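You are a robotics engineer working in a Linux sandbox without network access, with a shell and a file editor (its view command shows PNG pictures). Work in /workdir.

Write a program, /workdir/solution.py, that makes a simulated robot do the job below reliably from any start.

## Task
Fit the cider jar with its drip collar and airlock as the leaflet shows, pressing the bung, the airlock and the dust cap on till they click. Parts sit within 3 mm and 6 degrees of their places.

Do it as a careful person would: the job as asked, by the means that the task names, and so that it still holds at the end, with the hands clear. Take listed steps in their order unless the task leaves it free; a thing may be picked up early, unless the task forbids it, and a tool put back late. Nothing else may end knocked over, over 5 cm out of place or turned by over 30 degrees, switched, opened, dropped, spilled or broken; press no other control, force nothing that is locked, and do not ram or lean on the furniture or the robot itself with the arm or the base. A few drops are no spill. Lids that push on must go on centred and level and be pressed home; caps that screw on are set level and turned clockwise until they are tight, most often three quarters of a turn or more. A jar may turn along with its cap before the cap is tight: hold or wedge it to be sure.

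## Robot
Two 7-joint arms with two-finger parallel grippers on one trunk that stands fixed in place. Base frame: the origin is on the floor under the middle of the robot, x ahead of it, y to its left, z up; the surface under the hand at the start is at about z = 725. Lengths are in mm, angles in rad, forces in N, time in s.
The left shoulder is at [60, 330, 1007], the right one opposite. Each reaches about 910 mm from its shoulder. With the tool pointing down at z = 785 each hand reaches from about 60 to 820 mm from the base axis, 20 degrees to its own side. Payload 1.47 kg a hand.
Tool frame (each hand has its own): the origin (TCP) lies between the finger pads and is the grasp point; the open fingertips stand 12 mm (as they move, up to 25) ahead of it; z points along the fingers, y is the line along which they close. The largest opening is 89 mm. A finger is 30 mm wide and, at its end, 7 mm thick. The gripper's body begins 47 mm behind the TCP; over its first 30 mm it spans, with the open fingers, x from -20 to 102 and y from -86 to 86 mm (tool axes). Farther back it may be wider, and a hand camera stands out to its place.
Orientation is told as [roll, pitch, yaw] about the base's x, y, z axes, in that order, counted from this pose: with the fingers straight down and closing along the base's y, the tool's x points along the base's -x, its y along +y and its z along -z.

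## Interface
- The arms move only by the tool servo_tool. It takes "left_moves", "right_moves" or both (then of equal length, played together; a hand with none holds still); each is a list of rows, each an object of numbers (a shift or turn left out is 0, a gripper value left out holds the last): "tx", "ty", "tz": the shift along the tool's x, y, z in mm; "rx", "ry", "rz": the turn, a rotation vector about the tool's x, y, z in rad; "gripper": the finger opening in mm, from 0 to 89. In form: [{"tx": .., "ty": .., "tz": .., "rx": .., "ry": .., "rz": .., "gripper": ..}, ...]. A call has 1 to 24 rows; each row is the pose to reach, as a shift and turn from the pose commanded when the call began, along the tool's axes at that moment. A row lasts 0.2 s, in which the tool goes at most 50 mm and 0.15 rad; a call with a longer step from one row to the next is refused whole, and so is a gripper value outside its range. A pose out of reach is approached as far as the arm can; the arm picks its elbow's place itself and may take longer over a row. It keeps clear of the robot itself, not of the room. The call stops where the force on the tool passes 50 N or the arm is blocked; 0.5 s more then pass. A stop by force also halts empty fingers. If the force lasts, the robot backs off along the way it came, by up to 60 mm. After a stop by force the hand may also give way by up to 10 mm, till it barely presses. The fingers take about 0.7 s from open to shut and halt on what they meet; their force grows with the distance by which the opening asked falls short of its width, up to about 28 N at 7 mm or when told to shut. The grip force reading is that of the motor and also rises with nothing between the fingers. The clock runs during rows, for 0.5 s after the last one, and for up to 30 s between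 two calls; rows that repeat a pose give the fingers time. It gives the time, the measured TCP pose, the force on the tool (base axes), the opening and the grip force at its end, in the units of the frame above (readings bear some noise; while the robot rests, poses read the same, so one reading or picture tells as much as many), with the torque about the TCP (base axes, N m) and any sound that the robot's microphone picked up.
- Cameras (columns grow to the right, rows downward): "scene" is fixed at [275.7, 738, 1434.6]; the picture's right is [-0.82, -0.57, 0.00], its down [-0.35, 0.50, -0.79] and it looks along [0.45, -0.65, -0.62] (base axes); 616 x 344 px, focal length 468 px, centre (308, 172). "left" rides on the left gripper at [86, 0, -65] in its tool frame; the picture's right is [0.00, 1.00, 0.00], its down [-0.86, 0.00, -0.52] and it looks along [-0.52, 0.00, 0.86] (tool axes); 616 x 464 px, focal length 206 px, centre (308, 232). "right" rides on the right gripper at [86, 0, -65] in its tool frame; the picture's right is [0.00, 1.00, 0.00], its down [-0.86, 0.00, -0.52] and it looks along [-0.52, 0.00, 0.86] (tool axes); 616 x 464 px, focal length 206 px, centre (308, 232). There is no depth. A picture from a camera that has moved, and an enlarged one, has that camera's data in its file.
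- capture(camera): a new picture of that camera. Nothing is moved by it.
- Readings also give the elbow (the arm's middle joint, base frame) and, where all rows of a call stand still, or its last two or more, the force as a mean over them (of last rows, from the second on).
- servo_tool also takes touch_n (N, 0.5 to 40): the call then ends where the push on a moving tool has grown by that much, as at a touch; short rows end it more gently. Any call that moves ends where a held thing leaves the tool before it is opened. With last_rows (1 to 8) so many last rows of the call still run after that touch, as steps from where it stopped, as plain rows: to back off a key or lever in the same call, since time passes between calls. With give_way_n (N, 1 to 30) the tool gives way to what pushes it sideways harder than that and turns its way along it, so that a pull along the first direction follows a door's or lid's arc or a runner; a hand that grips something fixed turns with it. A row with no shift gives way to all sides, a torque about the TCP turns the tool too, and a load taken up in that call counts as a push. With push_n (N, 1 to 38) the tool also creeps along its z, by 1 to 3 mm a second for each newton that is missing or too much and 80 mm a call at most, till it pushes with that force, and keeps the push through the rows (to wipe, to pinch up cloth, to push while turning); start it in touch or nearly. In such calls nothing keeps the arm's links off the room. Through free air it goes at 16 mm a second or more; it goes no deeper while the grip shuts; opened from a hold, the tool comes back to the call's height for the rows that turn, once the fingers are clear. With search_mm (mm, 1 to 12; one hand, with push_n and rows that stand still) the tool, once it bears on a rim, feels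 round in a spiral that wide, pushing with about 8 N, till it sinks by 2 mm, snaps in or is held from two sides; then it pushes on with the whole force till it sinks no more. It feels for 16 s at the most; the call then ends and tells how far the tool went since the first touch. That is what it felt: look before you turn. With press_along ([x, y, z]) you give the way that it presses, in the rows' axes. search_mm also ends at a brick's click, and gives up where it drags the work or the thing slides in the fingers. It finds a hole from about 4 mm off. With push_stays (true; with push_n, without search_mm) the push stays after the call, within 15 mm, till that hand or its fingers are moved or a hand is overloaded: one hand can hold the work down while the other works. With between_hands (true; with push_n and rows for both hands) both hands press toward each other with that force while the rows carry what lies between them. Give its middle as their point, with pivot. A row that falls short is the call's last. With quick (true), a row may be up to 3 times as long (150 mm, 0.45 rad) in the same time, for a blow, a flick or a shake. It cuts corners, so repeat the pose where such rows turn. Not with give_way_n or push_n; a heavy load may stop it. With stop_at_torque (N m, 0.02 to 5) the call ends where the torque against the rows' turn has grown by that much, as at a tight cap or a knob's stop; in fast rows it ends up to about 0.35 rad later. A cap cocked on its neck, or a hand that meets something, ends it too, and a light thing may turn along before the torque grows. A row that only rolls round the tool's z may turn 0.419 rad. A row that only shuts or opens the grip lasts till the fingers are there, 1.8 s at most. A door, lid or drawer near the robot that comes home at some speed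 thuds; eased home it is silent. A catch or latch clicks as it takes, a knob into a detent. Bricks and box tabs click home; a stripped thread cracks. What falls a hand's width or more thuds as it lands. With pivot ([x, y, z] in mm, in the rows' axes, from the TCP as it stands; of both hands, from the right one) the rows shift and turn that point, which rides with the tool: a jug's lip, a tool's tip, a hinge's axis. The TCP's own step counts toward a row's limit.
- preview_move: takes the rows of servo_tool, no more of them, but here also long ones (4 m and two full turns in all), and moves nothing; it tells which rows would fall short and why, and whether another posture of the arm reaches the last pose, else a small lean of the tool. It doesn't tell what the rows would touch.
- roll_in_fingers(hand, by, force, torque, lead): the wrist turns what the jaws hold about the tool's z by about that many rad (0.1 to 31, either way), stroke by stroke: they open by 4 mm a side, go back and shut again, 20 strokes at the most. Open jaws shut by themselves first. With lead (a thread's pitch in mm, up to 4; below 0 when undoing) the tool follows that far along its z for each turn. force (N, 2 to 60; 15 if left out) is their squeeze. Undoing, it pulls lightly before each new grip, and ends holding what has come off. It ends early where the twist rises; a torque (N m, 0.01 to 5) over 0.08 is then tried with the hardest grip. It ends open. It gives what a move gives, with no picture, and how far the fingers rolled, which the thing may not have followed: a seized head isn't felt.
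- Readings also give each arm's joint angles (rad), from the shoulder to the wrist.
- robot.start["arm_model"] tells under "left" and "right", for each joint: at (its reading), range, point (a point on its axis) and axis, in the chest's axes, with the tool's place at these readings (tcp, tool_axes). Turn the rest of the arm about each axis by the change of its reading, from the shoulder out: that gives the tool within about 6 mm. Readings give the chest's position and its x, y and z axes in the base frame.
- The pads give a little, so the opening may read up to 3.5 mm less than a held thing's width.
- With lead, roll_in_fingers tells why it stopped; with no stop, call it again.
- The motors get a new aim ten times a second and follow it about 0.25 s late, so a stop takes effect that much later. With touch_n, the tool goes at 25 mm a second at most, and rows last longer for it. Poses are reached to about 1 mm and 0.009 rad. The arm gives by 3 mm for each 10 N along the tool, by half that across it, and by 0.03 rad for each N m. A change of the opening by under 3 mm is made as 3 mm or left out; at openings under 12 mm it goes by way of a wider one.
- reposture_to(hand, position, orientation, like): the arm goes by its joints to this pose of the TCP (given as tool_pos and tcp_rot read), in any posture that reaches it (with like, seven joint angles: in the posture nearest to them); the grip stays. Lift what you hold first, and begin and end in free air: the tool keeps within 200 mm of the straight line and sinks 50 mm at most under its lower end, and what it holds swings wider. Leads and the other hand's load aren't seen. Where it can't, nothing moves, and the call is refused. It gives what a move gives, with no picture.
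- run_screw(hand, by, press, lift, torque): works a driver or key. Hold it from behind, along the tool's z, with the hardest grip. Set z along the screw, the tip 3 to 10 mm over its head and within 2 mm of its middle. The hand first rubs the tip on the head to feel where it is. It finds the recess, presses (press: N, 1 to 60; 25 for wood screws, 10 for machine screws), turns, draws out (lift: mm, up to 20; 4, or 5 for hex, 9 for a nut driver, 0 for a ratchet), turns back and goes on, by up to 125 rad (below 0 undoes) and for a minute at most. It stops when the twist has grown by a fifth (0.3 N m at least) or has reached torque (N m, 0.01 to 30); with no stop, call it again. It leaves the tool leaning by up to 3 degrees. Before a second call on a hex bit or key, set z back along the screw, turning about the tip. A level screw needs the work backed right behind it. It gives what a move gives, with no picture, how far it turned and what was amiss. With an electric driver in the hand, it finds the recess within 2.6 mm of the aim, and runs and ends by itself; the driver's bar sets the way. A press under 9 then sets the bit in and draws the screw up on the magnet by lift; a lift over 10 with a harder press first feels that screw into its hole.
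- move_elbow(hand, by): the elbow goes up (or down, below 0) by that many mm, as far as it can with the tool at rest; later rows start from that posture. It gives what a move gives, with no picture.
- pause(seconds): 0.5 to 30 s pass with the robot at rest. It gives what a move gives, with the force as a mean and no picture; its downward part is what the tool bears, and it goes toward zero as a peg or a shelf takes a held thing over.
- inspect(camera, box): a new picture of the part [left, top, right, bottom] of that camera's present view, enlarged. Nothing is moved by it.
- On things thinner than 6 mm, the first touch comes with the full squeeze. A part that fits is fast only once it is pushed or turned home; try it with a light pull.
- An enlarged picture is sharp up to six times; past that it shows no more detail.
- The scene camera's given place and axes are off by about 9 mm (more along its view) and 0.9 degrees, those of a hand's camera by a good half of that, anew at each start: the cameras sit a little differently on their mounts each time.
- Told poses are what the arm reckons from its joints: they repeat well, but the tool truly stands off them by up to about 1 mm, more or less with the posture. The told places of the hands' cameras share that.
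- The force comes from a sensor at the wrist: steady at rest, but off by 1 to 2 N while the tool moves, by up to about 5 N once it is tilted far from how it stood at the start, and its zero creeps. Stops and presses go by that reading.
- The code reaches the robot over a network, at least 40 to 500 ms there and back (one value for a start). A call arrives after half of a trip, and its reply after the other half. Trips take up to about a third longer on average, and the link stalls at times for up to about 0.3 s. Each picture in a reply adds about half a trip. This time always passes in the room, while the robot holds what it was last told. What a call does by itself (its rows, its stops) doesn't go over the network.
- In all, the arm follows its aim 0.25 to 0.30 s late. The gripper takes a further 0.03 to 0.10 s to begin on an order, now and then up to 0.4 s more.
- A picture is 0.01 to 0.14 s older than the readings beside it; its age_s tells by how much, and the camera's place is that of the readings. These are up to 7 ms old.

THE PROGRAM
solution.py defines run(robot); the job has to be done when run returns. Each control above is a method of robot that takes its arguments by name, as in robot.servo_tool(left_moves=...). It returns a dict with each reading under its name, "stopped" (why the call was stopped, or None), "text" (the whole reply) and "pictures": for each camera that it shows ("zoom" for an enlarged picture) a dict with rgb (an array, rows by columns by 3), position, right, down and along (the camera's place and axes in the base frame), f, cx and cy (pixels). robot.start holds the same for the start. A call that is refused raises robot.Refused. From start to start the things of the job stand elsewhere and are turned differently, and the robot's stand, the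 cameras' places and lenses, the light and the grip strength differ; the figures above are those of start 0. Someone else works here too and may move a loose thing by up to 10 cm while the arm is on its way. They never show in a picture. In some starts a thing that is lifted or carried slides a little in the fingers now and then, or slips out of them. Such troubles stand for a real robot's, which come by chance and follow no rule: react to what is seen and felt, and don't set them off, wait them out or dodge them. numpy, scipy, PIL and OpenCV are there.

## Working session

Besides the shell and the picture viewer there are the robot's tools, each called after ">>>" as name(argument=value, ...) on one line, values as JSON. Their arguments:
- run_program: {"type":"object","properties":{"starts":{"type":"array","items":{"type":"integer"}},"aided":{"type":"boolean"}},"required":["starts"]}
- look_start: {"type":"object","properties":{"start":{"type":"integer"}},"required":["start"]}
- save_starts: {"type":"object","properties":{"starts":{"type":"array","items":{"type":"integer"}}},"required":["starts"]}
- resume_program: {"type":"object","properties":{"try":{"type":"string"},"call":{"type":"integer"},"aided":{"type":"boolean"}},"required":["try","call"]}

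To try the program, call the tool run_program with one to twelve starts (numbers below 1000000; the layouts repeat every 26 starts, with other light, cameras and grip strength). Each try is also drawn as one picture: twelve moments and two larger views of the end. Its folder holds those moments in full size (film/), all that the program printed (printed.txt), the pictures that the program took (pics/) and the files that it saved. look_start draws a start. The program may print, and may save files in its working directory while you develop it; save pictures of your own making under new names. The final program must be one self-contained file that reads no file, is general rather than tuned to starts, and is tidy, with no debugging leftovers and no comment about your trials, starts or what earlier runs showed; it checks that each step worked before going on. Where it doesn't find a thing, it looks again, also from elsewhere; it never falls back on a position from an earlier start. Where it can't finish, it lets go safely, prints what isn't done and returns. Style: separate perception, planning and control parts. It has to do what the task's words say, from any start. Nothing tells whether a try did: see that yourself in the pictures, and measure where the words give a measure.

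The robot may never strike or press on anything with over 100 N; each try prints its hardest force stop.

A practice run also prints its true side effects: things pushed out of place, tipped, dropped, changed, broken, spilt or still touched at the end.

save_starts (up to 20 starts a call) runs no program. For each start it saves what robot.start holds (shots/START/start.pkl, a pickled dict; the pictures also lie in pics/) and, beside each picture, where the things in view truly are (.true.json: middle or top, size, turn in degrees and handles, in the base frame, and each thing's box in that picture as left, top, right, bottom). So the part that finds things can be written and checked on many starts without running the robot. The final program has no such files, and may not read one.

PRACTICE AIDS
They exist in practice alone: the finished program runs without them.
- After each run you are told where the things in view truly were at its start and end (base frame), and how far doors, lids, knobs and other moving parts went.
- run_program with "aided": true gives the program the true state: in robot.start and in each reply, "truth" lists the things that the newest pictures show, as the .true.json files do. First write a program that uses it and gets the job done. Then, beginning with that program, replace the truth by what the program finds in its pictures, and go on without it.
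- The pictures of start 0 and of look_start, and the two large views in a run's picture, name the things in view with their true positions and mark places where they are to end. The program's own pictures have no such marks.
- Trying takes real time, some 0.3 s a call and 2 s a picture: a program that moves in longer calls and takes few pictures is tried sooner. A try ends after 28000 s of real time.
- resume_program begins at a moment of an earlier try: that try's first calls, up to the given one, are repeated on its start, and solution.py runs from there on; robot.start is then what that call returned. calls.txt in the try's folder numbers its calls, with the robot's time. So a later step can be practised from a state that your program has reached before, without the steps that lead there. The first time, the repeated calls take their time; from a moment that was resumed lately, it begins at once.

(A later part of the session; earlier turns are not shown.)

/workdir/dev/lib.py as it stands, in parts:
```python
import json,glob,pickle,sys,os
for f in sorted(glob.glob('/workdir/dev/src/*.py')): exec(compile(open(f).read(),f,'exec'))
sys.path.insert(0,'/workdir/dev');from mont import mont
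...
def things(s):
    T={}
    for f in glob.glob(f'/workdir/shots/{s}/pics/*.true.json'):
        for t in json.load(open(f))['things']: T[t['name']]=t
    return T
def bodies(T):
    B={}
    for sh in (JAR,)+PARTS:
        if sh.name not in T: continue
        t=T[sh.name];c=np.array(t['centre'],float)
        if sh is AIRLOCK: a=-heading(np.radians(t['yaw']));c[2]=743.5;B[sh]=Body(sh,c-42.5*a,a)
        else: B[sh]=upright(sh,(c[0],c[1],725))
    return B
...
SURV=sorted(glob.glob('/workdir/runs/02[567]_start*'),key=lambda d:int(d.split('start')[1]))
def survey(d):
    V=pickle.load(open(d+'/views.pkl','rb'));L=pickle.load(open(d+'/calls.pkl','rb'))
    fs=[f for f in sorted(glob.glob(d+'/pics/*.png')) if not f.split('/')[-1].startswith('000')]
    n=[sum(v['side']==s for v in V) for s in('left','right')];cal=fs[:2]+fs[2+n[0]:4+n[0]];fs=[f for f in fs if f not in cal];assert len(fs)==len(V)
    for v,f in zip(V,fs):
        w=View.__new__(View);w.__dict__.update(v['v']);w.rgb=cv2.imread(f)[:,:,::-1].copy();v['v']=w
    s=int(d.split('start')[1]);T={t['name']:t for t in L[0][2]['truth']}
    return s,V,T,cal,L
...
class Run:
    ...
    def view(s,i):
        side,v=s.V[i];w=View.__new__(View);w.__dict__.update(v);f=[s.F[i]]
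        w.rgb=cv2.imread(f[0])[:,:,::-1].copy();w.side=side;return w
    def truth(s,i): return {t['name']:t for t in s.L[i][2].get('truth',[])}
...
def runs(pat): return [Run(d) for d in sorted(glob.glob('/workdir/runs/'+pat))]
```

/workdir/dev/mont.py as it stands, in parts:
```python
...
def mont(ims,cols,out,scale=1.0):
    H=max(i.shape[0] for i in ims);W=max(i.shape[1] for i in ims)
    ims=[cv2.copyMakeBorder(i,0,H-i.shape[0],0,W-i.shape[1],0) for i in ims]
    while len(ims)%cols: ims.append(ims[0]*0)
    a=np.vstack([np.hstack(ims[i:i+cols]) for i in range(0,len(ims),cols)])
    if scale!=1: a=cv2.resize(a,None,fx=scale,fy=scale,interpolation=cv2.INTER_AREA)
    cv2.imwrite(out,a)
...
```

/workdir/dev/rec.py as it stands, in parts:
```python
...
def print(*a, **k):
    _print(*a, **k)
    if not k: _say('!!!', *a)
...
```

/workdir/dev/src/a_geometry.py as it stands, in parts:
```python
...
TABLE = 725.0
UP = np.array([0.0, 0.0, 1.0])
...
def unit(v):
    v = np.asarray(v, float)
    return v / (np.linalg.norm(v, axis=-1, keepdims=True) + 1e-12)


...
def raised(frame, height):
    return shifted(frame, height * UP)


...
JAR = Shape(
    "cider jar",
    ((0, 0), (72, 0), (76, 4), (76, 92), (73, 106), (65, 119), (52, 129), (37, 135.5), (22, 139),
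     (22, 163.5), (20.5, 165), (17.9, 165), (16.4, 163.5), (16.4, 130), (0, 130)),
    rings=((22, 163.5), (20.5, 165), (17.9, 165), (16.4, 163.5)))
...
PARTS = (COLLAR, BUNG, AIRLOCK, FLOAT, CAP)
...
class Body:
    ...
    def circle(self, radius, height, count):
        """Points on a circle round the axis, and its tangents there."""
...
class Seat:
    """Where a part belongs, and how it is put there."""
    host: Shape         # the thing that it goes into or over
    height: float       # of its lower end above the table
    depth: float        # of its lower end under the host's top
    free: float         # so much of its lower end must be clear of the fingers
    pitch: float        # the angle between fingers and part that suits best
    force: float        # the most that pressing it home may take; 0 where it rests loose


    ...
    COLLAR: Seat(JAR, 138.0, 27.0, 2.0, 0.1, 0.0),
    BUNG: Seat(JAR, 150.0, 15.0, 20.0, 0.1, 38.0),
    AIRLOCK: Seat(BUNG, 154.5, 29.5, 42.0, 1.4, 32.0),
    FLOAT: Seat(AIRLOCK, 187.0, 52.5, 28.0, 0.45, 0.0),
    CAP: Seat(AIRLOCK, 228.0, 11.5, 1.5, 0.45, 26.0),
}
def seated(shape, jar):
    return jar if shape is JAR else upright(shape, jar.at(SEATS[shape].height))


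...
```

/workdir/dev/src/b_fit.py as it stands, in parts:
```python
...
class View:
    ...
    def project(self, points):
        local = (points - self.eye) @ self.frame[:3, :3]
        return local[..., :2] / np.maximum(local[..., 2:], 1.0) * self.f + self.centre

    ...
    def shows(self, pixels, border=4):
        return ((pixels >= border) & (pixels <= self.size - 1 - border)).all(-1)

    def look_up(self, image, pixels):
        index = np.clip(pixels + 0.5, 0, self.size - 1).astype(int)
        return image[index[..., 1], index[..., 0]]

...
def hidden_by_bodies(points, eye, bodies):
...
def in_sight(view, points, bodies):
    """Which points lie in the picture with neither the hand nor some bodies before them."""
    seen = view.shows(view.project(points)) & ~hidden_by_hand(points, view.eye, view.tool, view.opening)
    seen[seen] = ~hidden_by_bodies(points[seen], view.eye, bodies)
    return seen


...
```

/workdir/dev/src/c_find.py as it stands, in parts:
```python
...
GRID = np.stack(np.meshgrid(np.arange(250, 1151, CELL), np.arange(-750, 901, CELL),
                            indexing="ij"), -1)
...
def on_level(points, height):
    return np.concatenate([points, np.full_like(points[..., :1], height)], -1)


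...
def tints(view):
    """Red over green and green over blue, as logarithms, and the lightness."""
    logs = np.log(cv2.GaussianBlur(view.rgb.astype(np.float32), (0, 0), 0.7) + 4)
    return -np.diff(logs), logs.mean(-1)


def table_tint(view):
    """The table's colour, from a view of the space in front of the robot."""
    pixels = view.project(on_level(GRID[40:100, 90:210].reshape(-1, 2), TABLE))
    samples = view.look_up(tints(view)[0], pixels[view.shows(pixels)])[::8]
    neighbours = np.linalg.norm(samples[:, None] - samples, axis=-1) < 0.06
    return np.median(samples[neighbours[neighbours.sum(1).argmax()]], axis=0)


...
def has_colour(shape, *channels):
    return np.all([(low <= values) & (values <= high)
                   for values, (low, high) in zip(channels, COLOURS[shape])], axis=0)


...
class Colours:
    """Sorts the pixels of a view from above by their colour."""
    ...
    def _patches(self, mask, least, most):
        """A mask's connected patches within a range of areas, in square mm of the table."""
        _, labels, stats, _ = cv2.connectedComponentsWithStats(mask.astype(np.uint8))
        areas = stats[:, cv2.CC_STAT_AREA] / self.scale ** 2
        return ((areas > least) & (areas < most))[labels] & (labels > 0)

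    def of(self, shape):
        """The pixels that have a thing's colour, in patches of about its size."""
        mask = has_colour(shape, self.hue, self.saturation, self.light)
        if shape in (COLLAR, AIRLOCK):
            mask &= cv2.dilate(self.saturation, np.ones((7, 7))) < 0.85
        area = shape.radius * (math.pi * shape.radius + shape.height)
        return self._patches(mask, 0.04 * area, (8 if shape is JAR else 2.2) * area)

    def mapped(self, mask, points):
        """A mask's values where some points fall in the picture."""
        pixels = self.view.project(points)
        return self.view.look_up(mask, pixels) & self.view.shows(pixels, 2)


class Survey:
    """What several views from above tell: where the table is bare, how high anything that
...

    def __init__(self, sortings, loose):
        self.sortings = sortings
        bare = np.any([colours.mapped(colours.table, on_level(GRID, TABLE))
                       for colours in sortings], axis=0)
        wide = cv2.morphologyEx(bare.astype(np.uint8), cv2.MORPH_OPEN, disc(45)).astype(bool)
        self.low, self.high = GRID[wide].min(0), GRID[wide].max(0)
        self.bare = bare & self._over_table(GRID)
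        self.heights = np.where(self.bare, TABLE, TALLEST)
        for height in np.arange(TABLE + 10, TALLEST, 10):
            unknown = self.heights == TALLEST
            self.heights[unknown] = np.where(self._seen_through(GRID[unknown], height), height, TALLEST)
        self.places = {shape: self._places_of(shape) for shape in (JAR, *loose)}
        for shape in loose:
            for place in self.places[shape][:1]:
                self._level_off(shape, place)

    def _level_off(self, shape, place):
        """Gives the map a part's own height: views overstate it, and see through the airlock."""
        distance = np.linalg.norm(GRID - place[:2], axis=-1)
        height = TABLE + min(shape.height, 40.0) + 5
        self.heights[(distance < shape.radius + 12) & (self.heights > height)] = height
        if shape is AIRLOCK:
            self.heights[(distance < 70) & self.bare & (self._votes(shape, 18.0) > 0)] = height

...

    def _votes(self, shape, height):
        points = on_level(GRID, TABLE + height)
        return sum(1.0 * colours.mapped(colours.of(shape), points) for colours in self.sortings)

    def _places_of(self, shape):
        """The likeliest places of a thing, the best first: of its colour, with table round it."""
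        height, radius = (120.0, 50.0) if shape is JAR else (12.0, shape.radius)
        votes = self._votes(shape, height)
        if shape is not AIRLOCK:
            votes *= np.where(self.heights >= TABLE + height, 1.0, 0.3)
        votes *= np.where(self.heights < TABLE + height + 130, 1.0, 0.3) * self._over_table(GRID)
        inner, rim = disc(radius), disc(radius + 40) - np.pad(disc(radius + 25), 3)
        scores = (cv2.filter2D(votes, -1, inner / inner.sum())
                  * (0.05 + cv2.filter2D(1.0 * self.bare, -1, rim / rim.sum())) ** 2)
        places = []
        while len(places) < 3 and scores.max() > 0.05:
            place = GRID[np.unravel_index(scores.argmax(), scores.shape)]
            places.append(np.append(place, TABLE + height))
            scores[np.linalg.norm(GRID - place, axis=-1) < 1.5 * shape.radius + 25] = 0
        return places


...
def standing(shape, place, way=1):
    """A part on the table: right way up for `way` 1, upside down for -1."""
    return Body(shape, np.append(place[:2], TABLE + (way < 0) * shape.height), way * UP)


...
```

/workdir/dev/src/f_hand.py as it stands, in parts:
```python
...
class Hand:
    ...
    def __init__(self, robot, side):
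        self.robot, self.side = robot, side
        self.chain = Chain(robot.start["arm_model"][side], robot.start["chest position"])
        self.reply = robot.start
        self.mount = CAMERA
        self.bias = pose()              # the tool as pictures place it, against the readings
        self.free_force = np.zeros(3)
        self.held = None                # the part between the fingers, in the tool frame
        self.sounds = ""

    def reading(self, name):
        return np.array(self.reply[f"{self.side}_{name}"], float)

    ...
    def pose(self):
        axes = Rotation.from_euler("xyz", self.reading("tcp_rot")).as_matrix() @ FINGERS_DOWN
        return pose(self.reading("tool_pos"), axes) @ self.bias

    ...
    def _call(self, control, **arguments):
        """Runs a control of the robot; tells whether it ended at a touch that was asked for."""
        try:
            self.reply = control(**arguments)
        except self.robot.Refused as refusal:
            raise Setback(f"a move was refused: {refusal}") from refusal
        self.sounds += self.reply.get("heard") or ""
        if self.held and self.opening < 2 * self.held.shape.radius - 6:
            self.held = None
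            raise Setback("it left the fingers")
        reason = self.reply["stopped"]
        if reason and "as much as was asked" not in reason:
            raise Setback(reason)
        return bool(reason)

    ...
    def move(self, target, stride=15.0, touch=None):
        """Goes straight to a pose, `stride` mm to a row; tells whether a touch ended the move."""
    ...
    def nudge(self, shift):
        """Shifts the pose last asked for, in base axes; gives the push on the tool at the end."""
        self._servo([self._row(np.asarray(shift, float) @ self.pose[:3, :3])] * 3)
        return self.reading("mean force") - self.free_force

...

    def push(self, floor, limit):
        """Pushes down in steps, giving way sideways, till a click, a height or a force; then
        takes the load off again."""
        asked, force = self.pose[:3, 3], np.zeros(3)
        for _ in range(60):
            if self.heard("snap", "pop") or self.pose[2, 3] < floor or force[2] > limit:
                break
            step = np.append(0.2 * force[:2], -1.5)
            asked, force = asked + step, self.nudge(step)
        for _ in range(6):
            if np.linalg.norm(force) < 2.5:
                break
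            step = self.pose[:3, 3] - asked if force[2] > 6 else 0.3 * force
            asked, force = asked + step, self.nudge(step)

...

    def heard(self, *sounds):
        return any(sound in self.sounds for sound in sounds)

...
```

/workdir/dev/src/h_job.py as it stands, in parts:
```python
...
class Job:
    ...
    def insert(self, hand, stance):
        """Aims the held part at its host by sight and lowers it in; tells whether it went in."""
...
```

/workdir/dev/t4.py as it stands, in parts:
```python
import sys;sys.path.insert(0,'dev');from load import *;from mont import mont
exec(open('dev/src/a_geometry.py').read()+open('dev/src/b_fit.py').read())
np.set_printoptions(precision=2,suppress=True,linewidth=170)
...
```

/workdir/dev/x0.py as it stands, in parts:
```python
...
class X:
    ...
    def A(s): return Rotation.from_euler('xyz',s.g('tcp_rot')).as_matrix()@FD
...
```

>>> resume_program(try="029_start8", call=149, aided=true)

```text
start 8: the program ran to its end; ended at 253 s after 39 calls; force stops 0; side effects: none; picture: runs/035_start8/film.png
truly, at the start (base frame, mm): cider jar middle [599.0, 141.0, 807.0], turned 135.0 degrees; drip collar middle [764.0, 547.0, 733.0], turned -169.0 degrees; float middle [669.0, 349.0, 745.0], turned 159.0 degrees; bung middle [754.0, 338.0, 742.0], turned 135.0 degrees; airlock middle [663.0, -41.0, 743.0], turned -175.0 degrees; dust cap middle [771.0, -133.0, 732.0], turned 84.0 degrees
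truly, at the end (base frame, mm): cider jar middle [599.0, 141.0, 807.0], turned 135.0 degrees; drip collar middle [599.0, 140.0, 871.0], turned 149.0 degrees; float middle [669.0, 349.0, 745.0], turned 159.0 degrees; bung middle [599.0, 141.0, 892.0], turned 112.0 degrees; airlock middle [599.0, 141.0, 922.0], turned -145.0 degrees; airlock holder middle [790.0, 10.0, 739.0], turned -90.0 degrees
939.6] F [0.38 0.53 0.46] Mb [ 0.01 -0.02 -0.04]  
      [([599.0, 140.0, 893.0], 1), ([600.0, 141.0, 923.0], 1)]
down [589.2 131.  939.4] F [-0.13 -0.17  2.36] Mb [ 0.02 -0.02 -0.06]  
      [([599.0, 140.0, 893.0], 1), ([600.0, 141.0, 923.0], 1)]
down [589.3 131.  939.4] F [-0.42 -0.47  3.89] Mb [ 0.04 -0.05 -0.07]  
      [([599.0, 140.0, 893.0], 1), ([600.0, 141.0, 923.0], 1)]
down [588.9 130.8 939.2] F [0.32 0.03 4.68] Mb [ 0.02 -0.01 -0.04]  
      [([599.0, 140.0, 893.0], 0), ([599.0, 141.0, 923.0], 1)]
down [588.7 130.7 939.1] F [ 0.39 -0.05  6.59] Mb [ 0.06 -0.05 -0.01]  
      [([599.0, 140.0, 893.0], 0), ([599.0, 140.0, 923.0], 0)]
down [588.6 130.3 939. ] F [ 0.37 -0.09  7.66] Mb [ 0.05 -0.04  0.  ]  
      [([599.0, 140.0, 893.0], 0), ([599.0, 140.0, 923.0], 0)]
down [588.8 130.6 939. ] F [-1.14 -1.51  9.31] Mb [ 0.04 -0.04 -0.02]  
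      [([599.0, 141.0, 893.0], 0), ([599.0, 141.0, 923.0], 0)]
down [588.6 130.5 938.9] F [-0.07 -0.52 10.02] Mb [ 0.02 -0.02 -0.01]  
      [([599.0, 141.0, 893.0], 0), ([599.0, 141.0, 923.0], 0)]
down [588.5 130.5 938.9] F [-0.38 -0.72 11.15] Mb [ 0.03 -0.02 -0.03]  
      [([599.0, 141.0, 893.0], 0), ([599.0, 141.0, 923.0], 0)]
down [588.3 130.3 938.8] F [ 0.54  0.01 12.99] Mb [ 0.02 -0.01 -0.03]  
      [([599.0, 141.0, 893.0], 0), ([599.0, 141.0, 923.0], 0)]
down [588.3 130.1 938.7] F [ 0.03  0.35 14.02] Mb [-0.01  0.03 -0.01]  
      [([599.0, 141.0, 893.0], 0), ([599.0, 140.0, 923.0], 0)]
down [588.3 130.1 938.7] F [-0.79 -0.84 15.47] Mb [ 0.04 -0.    0.  ]  
      [([599.0, 141.0, 893.0], 0), ([599.0, 140.0, 923.0], 0)]
down [588.1 130.2 938.6] F [ 0.05 -0.49 16.15] Mb [-0.02  0.03 -0.02]  
      [([599.0, 141.0, 893.0], 1), ([599.0, 140.0, 923.0], 1)]
down [588.2 130.  938.5] F [-0.65 -0.19 17.15] Mb [-0.02  0.02 -0.02]  
      [([599.0, 141.0, 893.0], 1), ([599.0, 140.0, 923.0], 1)]
down [588.2 130.  938.5] F [-0.82 -0.34 18.14] Mb [-0.02  0.04 -0.01]  
      [([599.0, 141.0, 893.0], 1), ([599.0, 140.0, 923.0], 1)]
down [587.7 129.8 938.5] F [ 0.91  0.33 18.68] Mb [-0.    0.01  0.02]  
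      [([599.0, 140.0, 893.0], 1), ([599.0, 140.0, 922.0], 1)]
down [588.4 130.4 937.5] F [ 1.1   0.79 20.17] Mb [-0.1   0.15 -0.05] snap 
      [([599.0, 141.0, 892.0], 0), ([599.0, 140.0, 922.0], 0)]
grip [588.4 130.4 937.4] F [ 0.   -0.11  0.37] Mb [ 0.01 -0.01 -0.05]  
 [588.4 130.4 937.6] F [-0.04 -0.09  0.15] Mb [ 0.01 -0.02  0.  ]  
   truth [('bung', [599.0, 141.0, 892.0], 0), ('airlock', [599.0, 141.0, 922.0], 0)]
```

```bash
cd /workdir; head -42 runs/035_start8/printed.txt
```

```text
 [589.1 130.7 936.1] F [2.54 2.43 0.57] Mb [ 0.03 -0.03 -0.03] pop 
      [([599.0, 140.0, 890.0], 1), ([599.0, 141.0, 920.0], 1)]
 [589.1 130.9 934.4] F [0.27 0.31 1.41] Mb [ 0.04 -0.04 -0.02]  
      [([599.0, 140.0, 888.0], 1), ([600.0, 141.0, 918.0], 1)]
 [589.1 130.9 934.3] F [0.3  0.38 1.78] Mb [ 0.05 -0.04 -0.01]  
      [([599.0, 140.0, 888.0], 1), ([600.0, 141.0, 918.0], 1)]
up [589.2 131.  934.4] F [ 0.4   0.47 -0.57] Mb [ 0.02 -0.02 -0.03]  
      [([599.0, 140.0, 888.0], 1), ([600.0, 141.0, 918.0], 1)]
up [589.2 131.1 935.6] F [ 0.02  0.16 -1.5 ] Mb [ 0.04 -0.04 -0.04]  
      [([599.0, 140.0, 889.0], 1), ([600.0, 141.0, 919.0], 1)]
up [589.1 131.2 936.2] F [-0.07 -0.04 -0.41] Mb [ 0.04 -0.04 -0.06]  
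      [([599.0, 140.0, 890.0], 1), ([600.0, 141.0, 920.0], 1)]
up [589.1 131.  937.2] F [-0.01 -0.07 -0.41] Mb [ 0.01 -0.   -0.02]  
      [([599.0, 140.0, 891.0], 1), ([600.0, 141.0, 921.0], 1)]
up [589.1 131.  937.2] F [-0.01 -0.06 -0.38] Mb [ 0.02 -0.02  0.  ]  
      [([599.0, 140.0, 891.0], 1), ([600.0, 141.0, 921.0], 1)]
up [589.2 130.7 938.2] F [-0.08 -0.05 -0.39] Mb [ 0.04 -0.05 -0.07]  
      [([599.0, 140.0, 892.0], 1), ([600.0, 141.0, 921.0], 1)]
up [589.2 131.  939.4] F [-0.17 -0.21  0.96] Mb [ 0.02 -0.03 -0.02]  
      [([599.0, 140.0, 893.0], 1), ([600.0, 141.0, 923.0], 1)]
up [589.2 131.  939.5] F [0.06 0.07 0.96] Mb [ 0.02 -0.03 -0.06]  
      [([599.0, 140.0, 893.0], 1), ([600.0, 141.0, 923.0], 1)]
up [589.5 130.9 940.5] F [ 0.13  0.13 -0.46] Mb [-0.   -0.01 -0.02]  
      [([599.0, 140.0, 894.0], 1), ([600.0, 141.0, 924.0], 1)]
up [589.3 130.8 941.4] F [ 0.03 -0.01 -0.47] Mb [ 0.01 -0.   -0.06]  
      [([599.0, 140.0, 895.0], 1), ([600.0, 141.0, 925.0], 1)]
up [589.3 130.8 941.4] F [ 0.04 -0.02 -0.49] Mb [ 0.06 -0.05 -0.05]  
      [([599.0, 140.0, 895.0], 1), ([600.0, 141.0, 925.0], 1)]
up [589.5 131.1 942.4] F [ 0.03 -0.02 -0.54] Mb [ 0.01 -0.01 -0.03]  
      [([599.0, 140.0, 896.0], 1), ([600.0, 141.0, 926.0], 1)]
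up [589.5 130.7 943. ] F [ 0.04 -0.06 -0.59] Mb [ 0.06 -0.05 -0.05]  
      [([599.0, 140.0, 897.0], 1), ([600.0, 141.0, 927.0], 1)]
up [589.5 131.1 944.1] F [ 0.08 -0.04 -0.56] Mb [ 0.02 -0.02 -0.05]  
      [([599.0, 140.0, 898.0], 1), ([600.0, 141.0, 927.0], 1)]
down [589.4 130.7 942.9] F [ 0.05 -0.01 -0.48] Mb [ 0.02 -0.01 -0.05]  
      [([599.0, 140.0, 897.0], 1), ([600.0, 141.0, 926.0], 1)]
down [589.4 130.9 941.8] F [ 0.01 -0.03 -0.47] Mb [ 0.04 -0.04 -0.04]  
      [([599.0, 140.0, 896.0], 1), ([600.0, 141.0, 925.0], 1)]
down [589.6 130.8 940.8] F [ 0.11  0.02 -0.43] Mb [ 0.04 -0.03 -0.03]  
      [([599.0, 140.0, 894.0], 1), ([600.0, 141.0, 924.0], 1)]
down [589.2 131.  939.6] F [0.38 0.53 0.46] Mb [ 0.01 -0.02 -0.04]  
      [([599.0, 140.0, 893.0], 1), ([600.0, 141.0, 923.0], 1)]
```

```bash
cd /workdir; python3 - <<'E'
def edit(p,*pairs):
    p='dev/src/'+p;s=open(p).read()
    for a,b in pairs:
        assert s.count(a)==1,(p,a,s.count(a))
        s=s.replace(a,b)
    open(p,'w').write(s)
edit('a_geometry.py',
('''    force: float        # the most that pressing it home may take; 0 where it rests loose''','''    force: float        # it clicks home at a little more than this; 0 where it rests loose'''),
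('0.1, 38.0)','0.1, 18.0)'),('1.4, 32.0)','1.4, 13.0)'),('0.45, 26.0)','0.45, 7.0)'))
edit('c_find.py',
('def __init__(self, sortings, loose):','def __init__(self, sortings):'),
('''        self.places = {shape: self._places_of(shape) for shape in (JAR, *loose)}
        for shape in loose:
            for place in self.places[shape][:1]:
                self._level_off(shape, place)

    def _level_off(self, shape, place):''','''        self.places = {JAR: self._places_of(JAR, [])}

    def spot(self, shapes, stack):
        """Notes the likely places of some loose parts, leaving out what the jar covers."""
        self.places.update({shape: self._places_of(shape, stack) for shape in shapes})
        for shape in shapes:
            for place in self.places[shape][:1]:
                self._level_off(shape, place, stack)

    def _level_off(self, shape, place, stack):'''),
('(self._votes(shape, 18.0) > 0)','(self._votes(shape, 18.0, stack) > 0)'),
('''    def _votes(self, shape, height):
        points = on_level(GRID, TABLE + height)
        return sum(1.0 * colours.mapped(colours.of(shape), points) for colours in self.sortings)

    def _places_of(self, shape):''','''    def _votes(self, shape, height, stack):
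        """How many views show a thing's colour over each cell."""
        points, votes = on_level(GRID, TABLE + height), 0.0
        for colours in self.sortings:
            shown = colours.mapped(colours.of(shape), points)
            shown[shown] = ~hidden_by_bodies(points[shown], colours.view.eye, stack)
            votes = votes + shown
        return votes

    def _places_of(self, shape, stack):'''),
('votes = self._votes(shape, height)','votes = self._votes(shape, height, stack)'),
('while len(places) < 3 and scores.max() > 0.05:','while len(places) < 4 and scores.max() > 0.02:'))
edit('f_hand.py',
('''        self.sounds = ""

    def reading''','''        self.sounds = ""
        self.clicks = 0                 # fits heard to snap in, less those heard to pop out

    def reading'''),
('''        self.sounds += self.reply.get("heard") or ""
''','''        heard = self.reply.get("heard") or ""
        self.sounds += heard
        self.clicks += heard.count("snap") - heard.count("pop")
'''))
s=open('dev/src/f_hand.py').read();a=s.index('    def push(');b=s.index('    def heard(')
s=s[:a]+'''    def push(self, floor, limit, click=np.inf):
        """Pushes down in steps till a click, a height or a force, most gently where the click is
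        due; gives the shift that takes the load off again.

        A sideways force would lever the bung out, so the steps give way to it, and they lean
        toward the shoulder, from which the yielding joints let the tool drift."""
        inward = unit((self.chain.shoulder - self.pose[:3, 3]) * (1, 1, 0))
        asked, force = self.pose[:3, 3], np.zeros(3)
        for _ in range(70):
            if self.heard("snap", "pop") or self.pose[2, 3] < floor or force[2] > limit:
                break
            depth = 0.6 if click < force[2] < click + 6 else 1.5
            step = 0.22 * force * (1, 1, 0) + depth * (0.15 * inward - UP)
            asked, force = asked + step, self.nudge(step)
        return self.pose[:3, 3] - asked

    def sink(self, floor):
        """Goes down to a height by feel, letting light contacts guide it, till a click at most."""
        for _ in range(4):
            if not self.move(raised(self.pose, floor - self.pose[2, 3]), 2.0, touch=3):
                break
            touched = self.pose[2, 3]
            if touched < floor + 4 or self.heard("snap"):
                break
            self.nudge(self.push(touched - 3, 6.0))
            if self.pose[2, 3] > touched - 2:
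                break

'''+s[b:]
open('dev/src/f_hand.py','w').write(s)
E
cat > dev/t19.py <<'E'
exec(open('/workdir/dev/lib.py').read())
import time
for R in runs(sys.argv[1]):
    ids=[i for i in sorted(R.V) if R.L[i][0]=='capture'];seen=set()
    for k in range(0,len(ids)-7,8):
        g=ids[k:k+8];T={}
        for i in range(g[0],g[-1]+1): T.update(R.truth(i))
        loose=[s for s in PARTS if s.name in T and T[s.name]['centre'][2]<780];key=str([T[s.name]['centre'] for s in loose])
        if key in seen: continue
        seen.add(key);t=time.time();S=Survey([Colours(v,R.tint[v.side]) for v in map(R.view,g)])
        J=standing(JAR,np.array(T['cider jar']['centre'],float));st=[seated(s,J) for s in (JAR,)+tuple(p for p in PARTS if p not in loose)];S.spot(loose,st)
        print(R.d[-11:],g[0],*['%s %s'%(s.name[-4:],[int(np.linalg.norm(p[:2]-T[s.name]['centre'][:2])) for p in S.places[s]]) for s in [JAR]+loose],'%.1fs'%(time.time()-t))
E
OMP_NUM_THREADS=1 python3 dev/t19.py '029_*'
```

```text
/029_start0 21  jar [3, 212, 476, 164] llar [2, 326, 437, 399] bung [6, 542, 59, 555] lock [6, 46, 59, 391] loat [3, 440, 531, 42]  cap [2, 353, 406] 2.0s
/029_start1 20  jar [3, 512, 244, 512] llar [3, 174, 402, 410] bung [10, 447] lock [8, 56, 50, 108] loat [2, 665, 599, 44]  cap [2, 541] 2.0s
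029_start10 22  jar [2, 561, 170, 586] llar [6, 518, 450, 471] bung [3, 57] lock [23, 31, 76, 335] loat [5, 449, 510, 422]  cap [1, 567] 1.5s
029_start11 22  jar [3, 344, 472, 501] llar [2, 256, 464, 485] bung [6, 454, 408] lock [21, 31, 74, 421] loat [3, 479, 708, 533]  cap [3, 462, 514] 1.4s
029_start11 132  jar [2, 344, 472, 499] lock [17, 35, 70, 367] loat [3, 479, 48, 712]  cap [3, 459, 512] 1.3s
029_start11 265  jar [2, 344, 474, 484] lock [19, 35, 72, 317] loat [3, 479, 708, 48]  cap [3, 464] 1.8s
029_start11 578  jar [2, 344, 472, 482] lock [11, 43, 62, 584] loat [3, 479, 48, 712]  cap [3, 459, 514] 1.9s
029_start11 711  jar [2, 344, 474, 501] lock [14, 40, 577, 621] loat [3, 479, 712, 757]  cap [3, 464, 519] 1.8s
/029_start2 22  jar [1, 159, 626, 642] llar [4, 134, 412, 463] bung [6, 59] lock [16, 38, 741, 800] loat [5, 759, 676, 476]  cap [1, 141] 2.0s
/029_start3 22  jar [4, 606, 200, 619] llar [3, 178, 351, 323] bung [9] lock [22, 33, 603, 722] loat [2, 497, 46, 589]  cap [2] 2.0s
/029_start3 61  jar [4, 606, 615, 203] llar [3, 423, 103, 453] bung [9] lock [13, 44, 603, 726] loat [2, 501, 46, 589]  cap [2] 2.0s
/029_start4 21  jar [3, 264, 454, 564] llar [5, 419, 160, 442] bung [4, 400, 57, 50] lock [19, 34, 400, 507] loat [3, 630, 43, 543]  cap [2, 556, 607] 2.0s
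/029_start4 166  jar [3, 264, 454, 235] lock [359, 649, 746, 171] loat [3, 634, 43, 720]  cap [2, 552, 603] 1.8s
/029_start5 21  jar [5, 592, 588, 616] llar [1, 501, 287, 495] bung [3, 303, 54] lock [22, 31, 382, 290] loat [2, 531, 588, 683]  cap [4, 322, 567, 364] 2.0s
/029_start5 167  jar [5, 582, 613, 164] lock [21, 32, 407, 303] loat [2, 531, 592, 651]  cap [4, 319, 360, 567] 1.9s
/029_start6 24  jar [2, 344, 322, 332] llar [1, 546, 245, 606] bung [8, 462, 378, 61] lock [20, 35, 615, 716] loat [1, 623, 551, 43]  cap [1, 284, 343] 2.0s
/029_start6 201  jar [2, 344, 322, 327] loat [2, 637, 715, 678]  cap [1, 289, 347] 1.6s
/029_start7 20  jar [2, 172, 401, 740] llar [2, 250, 375, 396] bung [5, 58, 346, 54] lock [23, 30, 78, 649] loat [3, 43, 410]  cap [1, 418] 1.9s
/029_start8 22  jar [4, 620, 206, 626] llar [2, 517, 327, 582] bung [7, 59] lock [17, 38, 475, 69] loat [1, 711, 789, 45]  cap [2, 449] 2.0s
/029_start8 195  jar [4, 620, 209, 626] loat [1, 436, 476, 44]  cap [2, 449] 1.7s
/029_start9 23  jar [5, 269, 292, 155] llar [2, 445, 254, 514] bung [4, 436, 417] lock [23, 30, 531, 75] loat [0, 44, 435, 442]  cap [4, 537, 592] 2.0s
/029_start9 134  jar [1, 272, 295, 157] lock [23, 30, 527, 77] loat [0, 431, 44, 760]  cap [4, 537, 594] 1.9s
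/029_start9 221  jar [5, 244, 303, 625] loat [3, 441, 45, 683]  cap [4, 542] 1.7s
```

```bash
cd /workdir; cat > dev/t20.py <<'E'
exec(open('/workdir/dev/lib.py').read())
R=Run('/workdir/runs/029_start4');ids=[i for i in sorted(R.V) if R.L[i][0]=='capture'][8:16];ims=[]
C=[Colours(v,R.tint[v.side]) for v in map(R.view,ids)]
for c in C:
    u=c.view.project(np.array([798,190,743.]));im=c.view.rgb[:,:,::-1].copy()
    if not c.view.shows(u,10): continue
    m=has_colour(AIRLOCK,c.hue,c.saturation,c.light);m2=c.of(AIRLOCK);o=im.copy();o[m]=(0,0,255);o[m2]=(0,255,0)
    f=lambda x:cv2.resize(cv2.getRectSubPix(x,(70,70),tuple(map(float,u))),None,fx=3,fy=3,interpolation=cv2.INTER_NEAREST)
    ims.append(np.vstack([f(im),f(o)]))
S=Survey(C);h=((S.heights-TABLE)/280*255).astype(np.uint8);h=cv2.cvtColor(h,cv2.COLOR_GRAY2BGR);cv2.circle(h,(int((190+750)/5),int((798-250)/5)),2,(0,0,255),-1)
ims.append(cv2.resize(h[70:150,150:230][::-1,::-1],(420,420),interpolation=cv2.INTER_NEAREST)[:,105:315]);mont(ims,len(ims),'/workdir/dev/a.png')
E
OMP_NUM_THREADS=1 python3 dev/t20.py
```

```text
(no output)
```

View /workdir/dev/a.png

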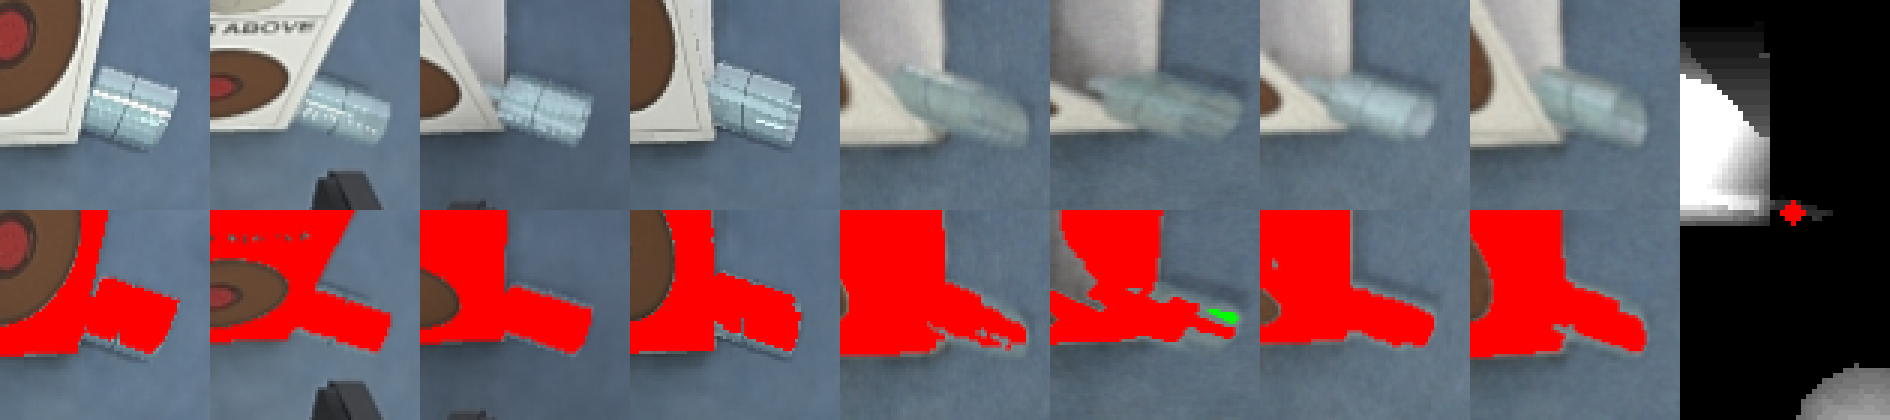

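```bash
cd /workdir; cat > dev/t21.py <<'E'
exec(open('/workdir/dev/lib.py').read())
for R in runs('029_*'):
    ids=[i for i in sorted(R.V) if R.L[i][0]=='capture'][:8];A=bodies(R.truth(0)|R.truth(ids[0])|R.truth(ids[-1]))[AIRLOCK];a=[];l=[]
    for v in map(R.view,ids):
        c=Colours(v,R.tint[v.side]);t=tints(v)[0]-R.tint[v.side]
        P=np.vstack([A.circle(r,z,12)[0] for r in(4,11) for z in range(36,80,4)]);P=P[in_sight(v,P,[standing(JAR,np.array(R.truth(0)['cider jar']['centre'],float))])]
        if len(P): a.append(v.look_up(t,v.project(P)))
        m=(c.saturation<0.45)&(c.light>0.5);m=c._patches(m,12000,np.inf);l.append(t[m][::20])
    a=np.vstack(a);l=np.vstack(l);q=[10,50,90]
    print(R.d[-7:],'tint',R.tint['left'],'air r',np.percentile(a[:,0],q),'g',np.percentile(a[:,1],q),'| leaf r',np.percentile(l[:,0],q),'g',np.percentile(l[:,1],q))
E
OMP_NUM_THREADS=1 python3 dev/t21.py
```

```text
_start0 tint [-0.16 -0.09] air r [0.01 0.03 0.06] g [0.07 0.09 0.1 ] | leaf r [0.09 0.16 0.17] g [0.08 0.14 0.26]
_start1 tint [-0.14 -0.07] air r [0.   0.03 0.05] g [0.08 0.1  0.11] | leaf r [0.08 0.16 0.18] g [0.1  0.15 0.23]
start10 tint [-0.2  -0.18] air r [0.01 0.04 0.07] g [0.11 0.12 0.14] | leaf r [0.15 0.18 0.2 ] g [0.13 0.17 0.38]
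start11 tint [-0.16 -0.18] air r [0.02 0.05 0.09] g [0.14 0.15 0.16] | leaf r [0.15 0.18 0.21] g [0.14 0.17 0.32]
_start2 tint [-0.15 -0.13] air r [0.01 0.03 0.06] g [0.11 0.12 0.13] | leaf r [0.13 0.16 0.17] g [0.12 0.14 0.25]
_start3 tint [-0.2  -0.14] air r [0.02 0.05 0.09] g [0.1  0.12 0.14] | leaf r [0.15 0.19 0.21] g [0.09 0.14 0.23]
_start4 tint [-0.18 -0.13] air r [0.01 0.03 0.06] g [0.08 0.1  0.11] | leaf r [0.09 0.16 0.18] g [0.08 0.15 0.26]
_start5 tint [-0.13 -0.05] air r [0.03 0.05 0.09] g [0.1  0.12 0.13] | leaf r [0.13 0.17 0.19] g [0.1  0.16 0.31]
_start6 tint [-0.22 -0.17] air r [0.   0.04 0.07] g [0.1  0.11 0.13] | leaf r [0.14 0.17 0.22] g [0.09 0.16 0.25]
_start7 tint [-0.21 -0.14] air r [0.   0.03 0.05] g [0.12 0.13 0.14] | leaf r [0.12 0.17 0.19] g [0.12 0.15 0.28]
_start8 tint [-0.17 -0.13] air r [-0.    0.02  0.06] g [0.1  0.11 0.12] | leaf r [0.14 0.16 0.17] g [0.1  0.11 0.23]
_start9 tint [-0.16 -0.11] air r [-0.01  0.02  0.06] g [0.09 0.1  0.11] | leaf r [0.09 0.15 0.17] g [0.06 0.14 0.27]
```

```bash
cd /workdir; cat > dev/ed.py <<'E'
def edit(p,*pairs):
    p='/workdir/dev/src/'+p;s=open(p).read()
    for a,b in pairs:
        assert s.count(a)==1,(p,a,s.count(a))
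        s=s.replace(a,b)
    open(p,'w').write(s)
def swap(p,start,end,new):
    p='/workdir/dev/src/'+p;s=open(p).read();a=s.index(start);b=s.index(end,a+1) if end else len(s)
    open(p,'w').write(s[:a]+new+s[b:])
E
python3 - <<'E'
import sys;sys.path.insert(0,'/workdir/dev');from ed import *
edit('c_find.py',('''        if shape in (COLLAR, AIRLOCK):
''','''        if shape is AIRLOCK:        # greener than white paper
            mask &= (self.hue > 54) & (self.hue < 130) & (self.saturation > 0.05)
        if shape in (COLLAR, AIRLOCK):
'''))
E
cat > dev/t22.py <<'E'
exec(open('/workdir/dev/lib.py').read())
for d in SURV[int(sys.argv[1])::2]:
    s,V,T,cal,L=survey(d);T={**things(s%26),**T} if os.path.exists('/workdir/shots/%d'%(s%26)) else T
    tint={};C=[]
    for v in V:
        if v['v'].f>300: continue
        tint.setdefault(v['side'],table_tint(v['v']));C.append(Colours(v['v'],tint[v['side']]))
    S=Survey(C[:8]);J=standing(JAR,np.array(T['cider jar']['centre'],float));S.spot(PARTS,[J])
    print(s,len(C),*['%s %s'%(x.name[-4:],[int(np.linalg.norm(p[:2]-T[x.name]['centre'][:2])) for p in S.places[x]][:(3 if x is AIRLOCK else 1)]) for x in (JAR,)+PARTS if x.name in T])
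E
export OMP_NUM_THREADS=1; python3 dev/t19.py '029_*' | grep -oE 'start[0-9]+ [0-9]+|lock \[[^]]*\]' | paste -sd' '; python3 dev/t22.py 0 > /tmp/a0 & python3 dev/t22.py 1 > /tmp/a1; wait; cat /tmp/a0 /tmp/a1
```

```text
start0 21 lock [13, 39, 67, 517] start1 20 lock [12, 45, 59, 676] start10 22 lock [16, 37, 70, 329] start11 22 lock [17, 35, 71, 268] start11 132 lock [17, 35, 70, 235] start11 265 lock [19, 35, 320, 71] start11 578 lock [11, 43, 62, 628] start11 711 lock [14, 40, 604, 616] start2 22 lock [16, 38, 69, 570] start3 22 lock [13, 44, 62, 456] start3 61 lock [13, 44, 62, 65] start4 21 lock [13, 41, 386, 182] start4 166 lock [20, 35, 205, 298] start5 21 lock [13, 40, 66, 299] start5 167 lock [12, 41, 65, 230] start6 24 lock [15, 40, 70, 546] start6 201 start7 20 lock [23, 30, 78, 343] start8 22 lock [12, 43, 63, 64] start8 195 start9 23 lock [23, 30, 76, 555] start9 134 lock [23, 30, 77, 555] start9 221
0 6  jar [3] llar [2] bung [6] lock [13, 40, 202] loat [3]  cap [2]
28 6  jar [1] llar [3] bung [6] lock [20, 33, 782] loat [4]  cap [6]
30 6  jar [3] llar [4] bung [2] lock [14, 38, 381] loat [2]  cap [3]
32 6  jar [2] llar [5] bung [3] lock [20, 35, 73] loat [4]  cap [1]
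34 6  jar [1] llar [2] bung [2] lock [12, 43, 62] loat [1]  cap [2]
36 6  jar [2] llar [1] bung [3] lock [21, 32, 76] loat [4]  cap [1]
38 6  jar [6] llar [1] bung [10] lock [22, 31, 75] loat [5]  cap [3]
40 6  jar [1] llar [4] bung [8] lock [23, 30, 444] loat [2]  cap [1]
42 6  jar [5] llar [2] bung [5] lock [18, 34, 608] loat [1]  cap [2]
44 6  jar [2] llar [2] bung [7] lock [20, 36, 584] loat [2]  cap [2]
46 6  jar [10] llar [3] bung [9] lock [24, 30, 74] loat [2]  cap [2]
48 6  jar [2] llar [4] bung [3] lock [19, 37, 73] loat [1]  cap [2]
50 6  jar [2] llar [1] bung [7] lock [20, 33, 306] loat [2]  cap [4]
1 6  jar [3] llar [2] bung [10] lock [12, 45, 59] loat [2]  cap [3]
29 6  jar [4] llar [2] bung [5] lock [22, 33, 50] loat [5]  cap [3]
31 6  jar [4] llar [4] bung [8] lock [13, 40, 67] loat [2]  cap [4]
33 6  jar [3] llar [2] bung [7] lock [28, 26, 83] loat [3]  cap [1]
35 6  jar [1] llar [2] bung [5] lock [23, 30, 77] loat [1]  cap [3]
37 6  jar [2] llar [3] bung [1] lock [15, 38, 65] loat [3]  cap [3]
39 6  jar [22] llar [2] bung [5] lock [30, 25, 488] loat [1]  cap [3]
41 6  jar [1] llar [2] bung [3] lock [25, 30, 80] loat [4]  cap [2]
43 6  jar [6] llar [5] bung [3] lock [8, 45, 62] loat [2]  cap [1]
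45 6  jar [3] llar [1] bung [4] lock [15, 38, 69] loat [4]  cap [1]
47 6  jar [2] llar [4] bung [9] lock [22, 31, 592] loat [2]  cap [1]
49 6  jar [1] llar [2] bung [5] lock [26, 29, 527] loat [3]  cap [2]
51 6  jar [5] llar [3] bung [7] lock [8, 61, 45] loat [0]  cap [3]
```

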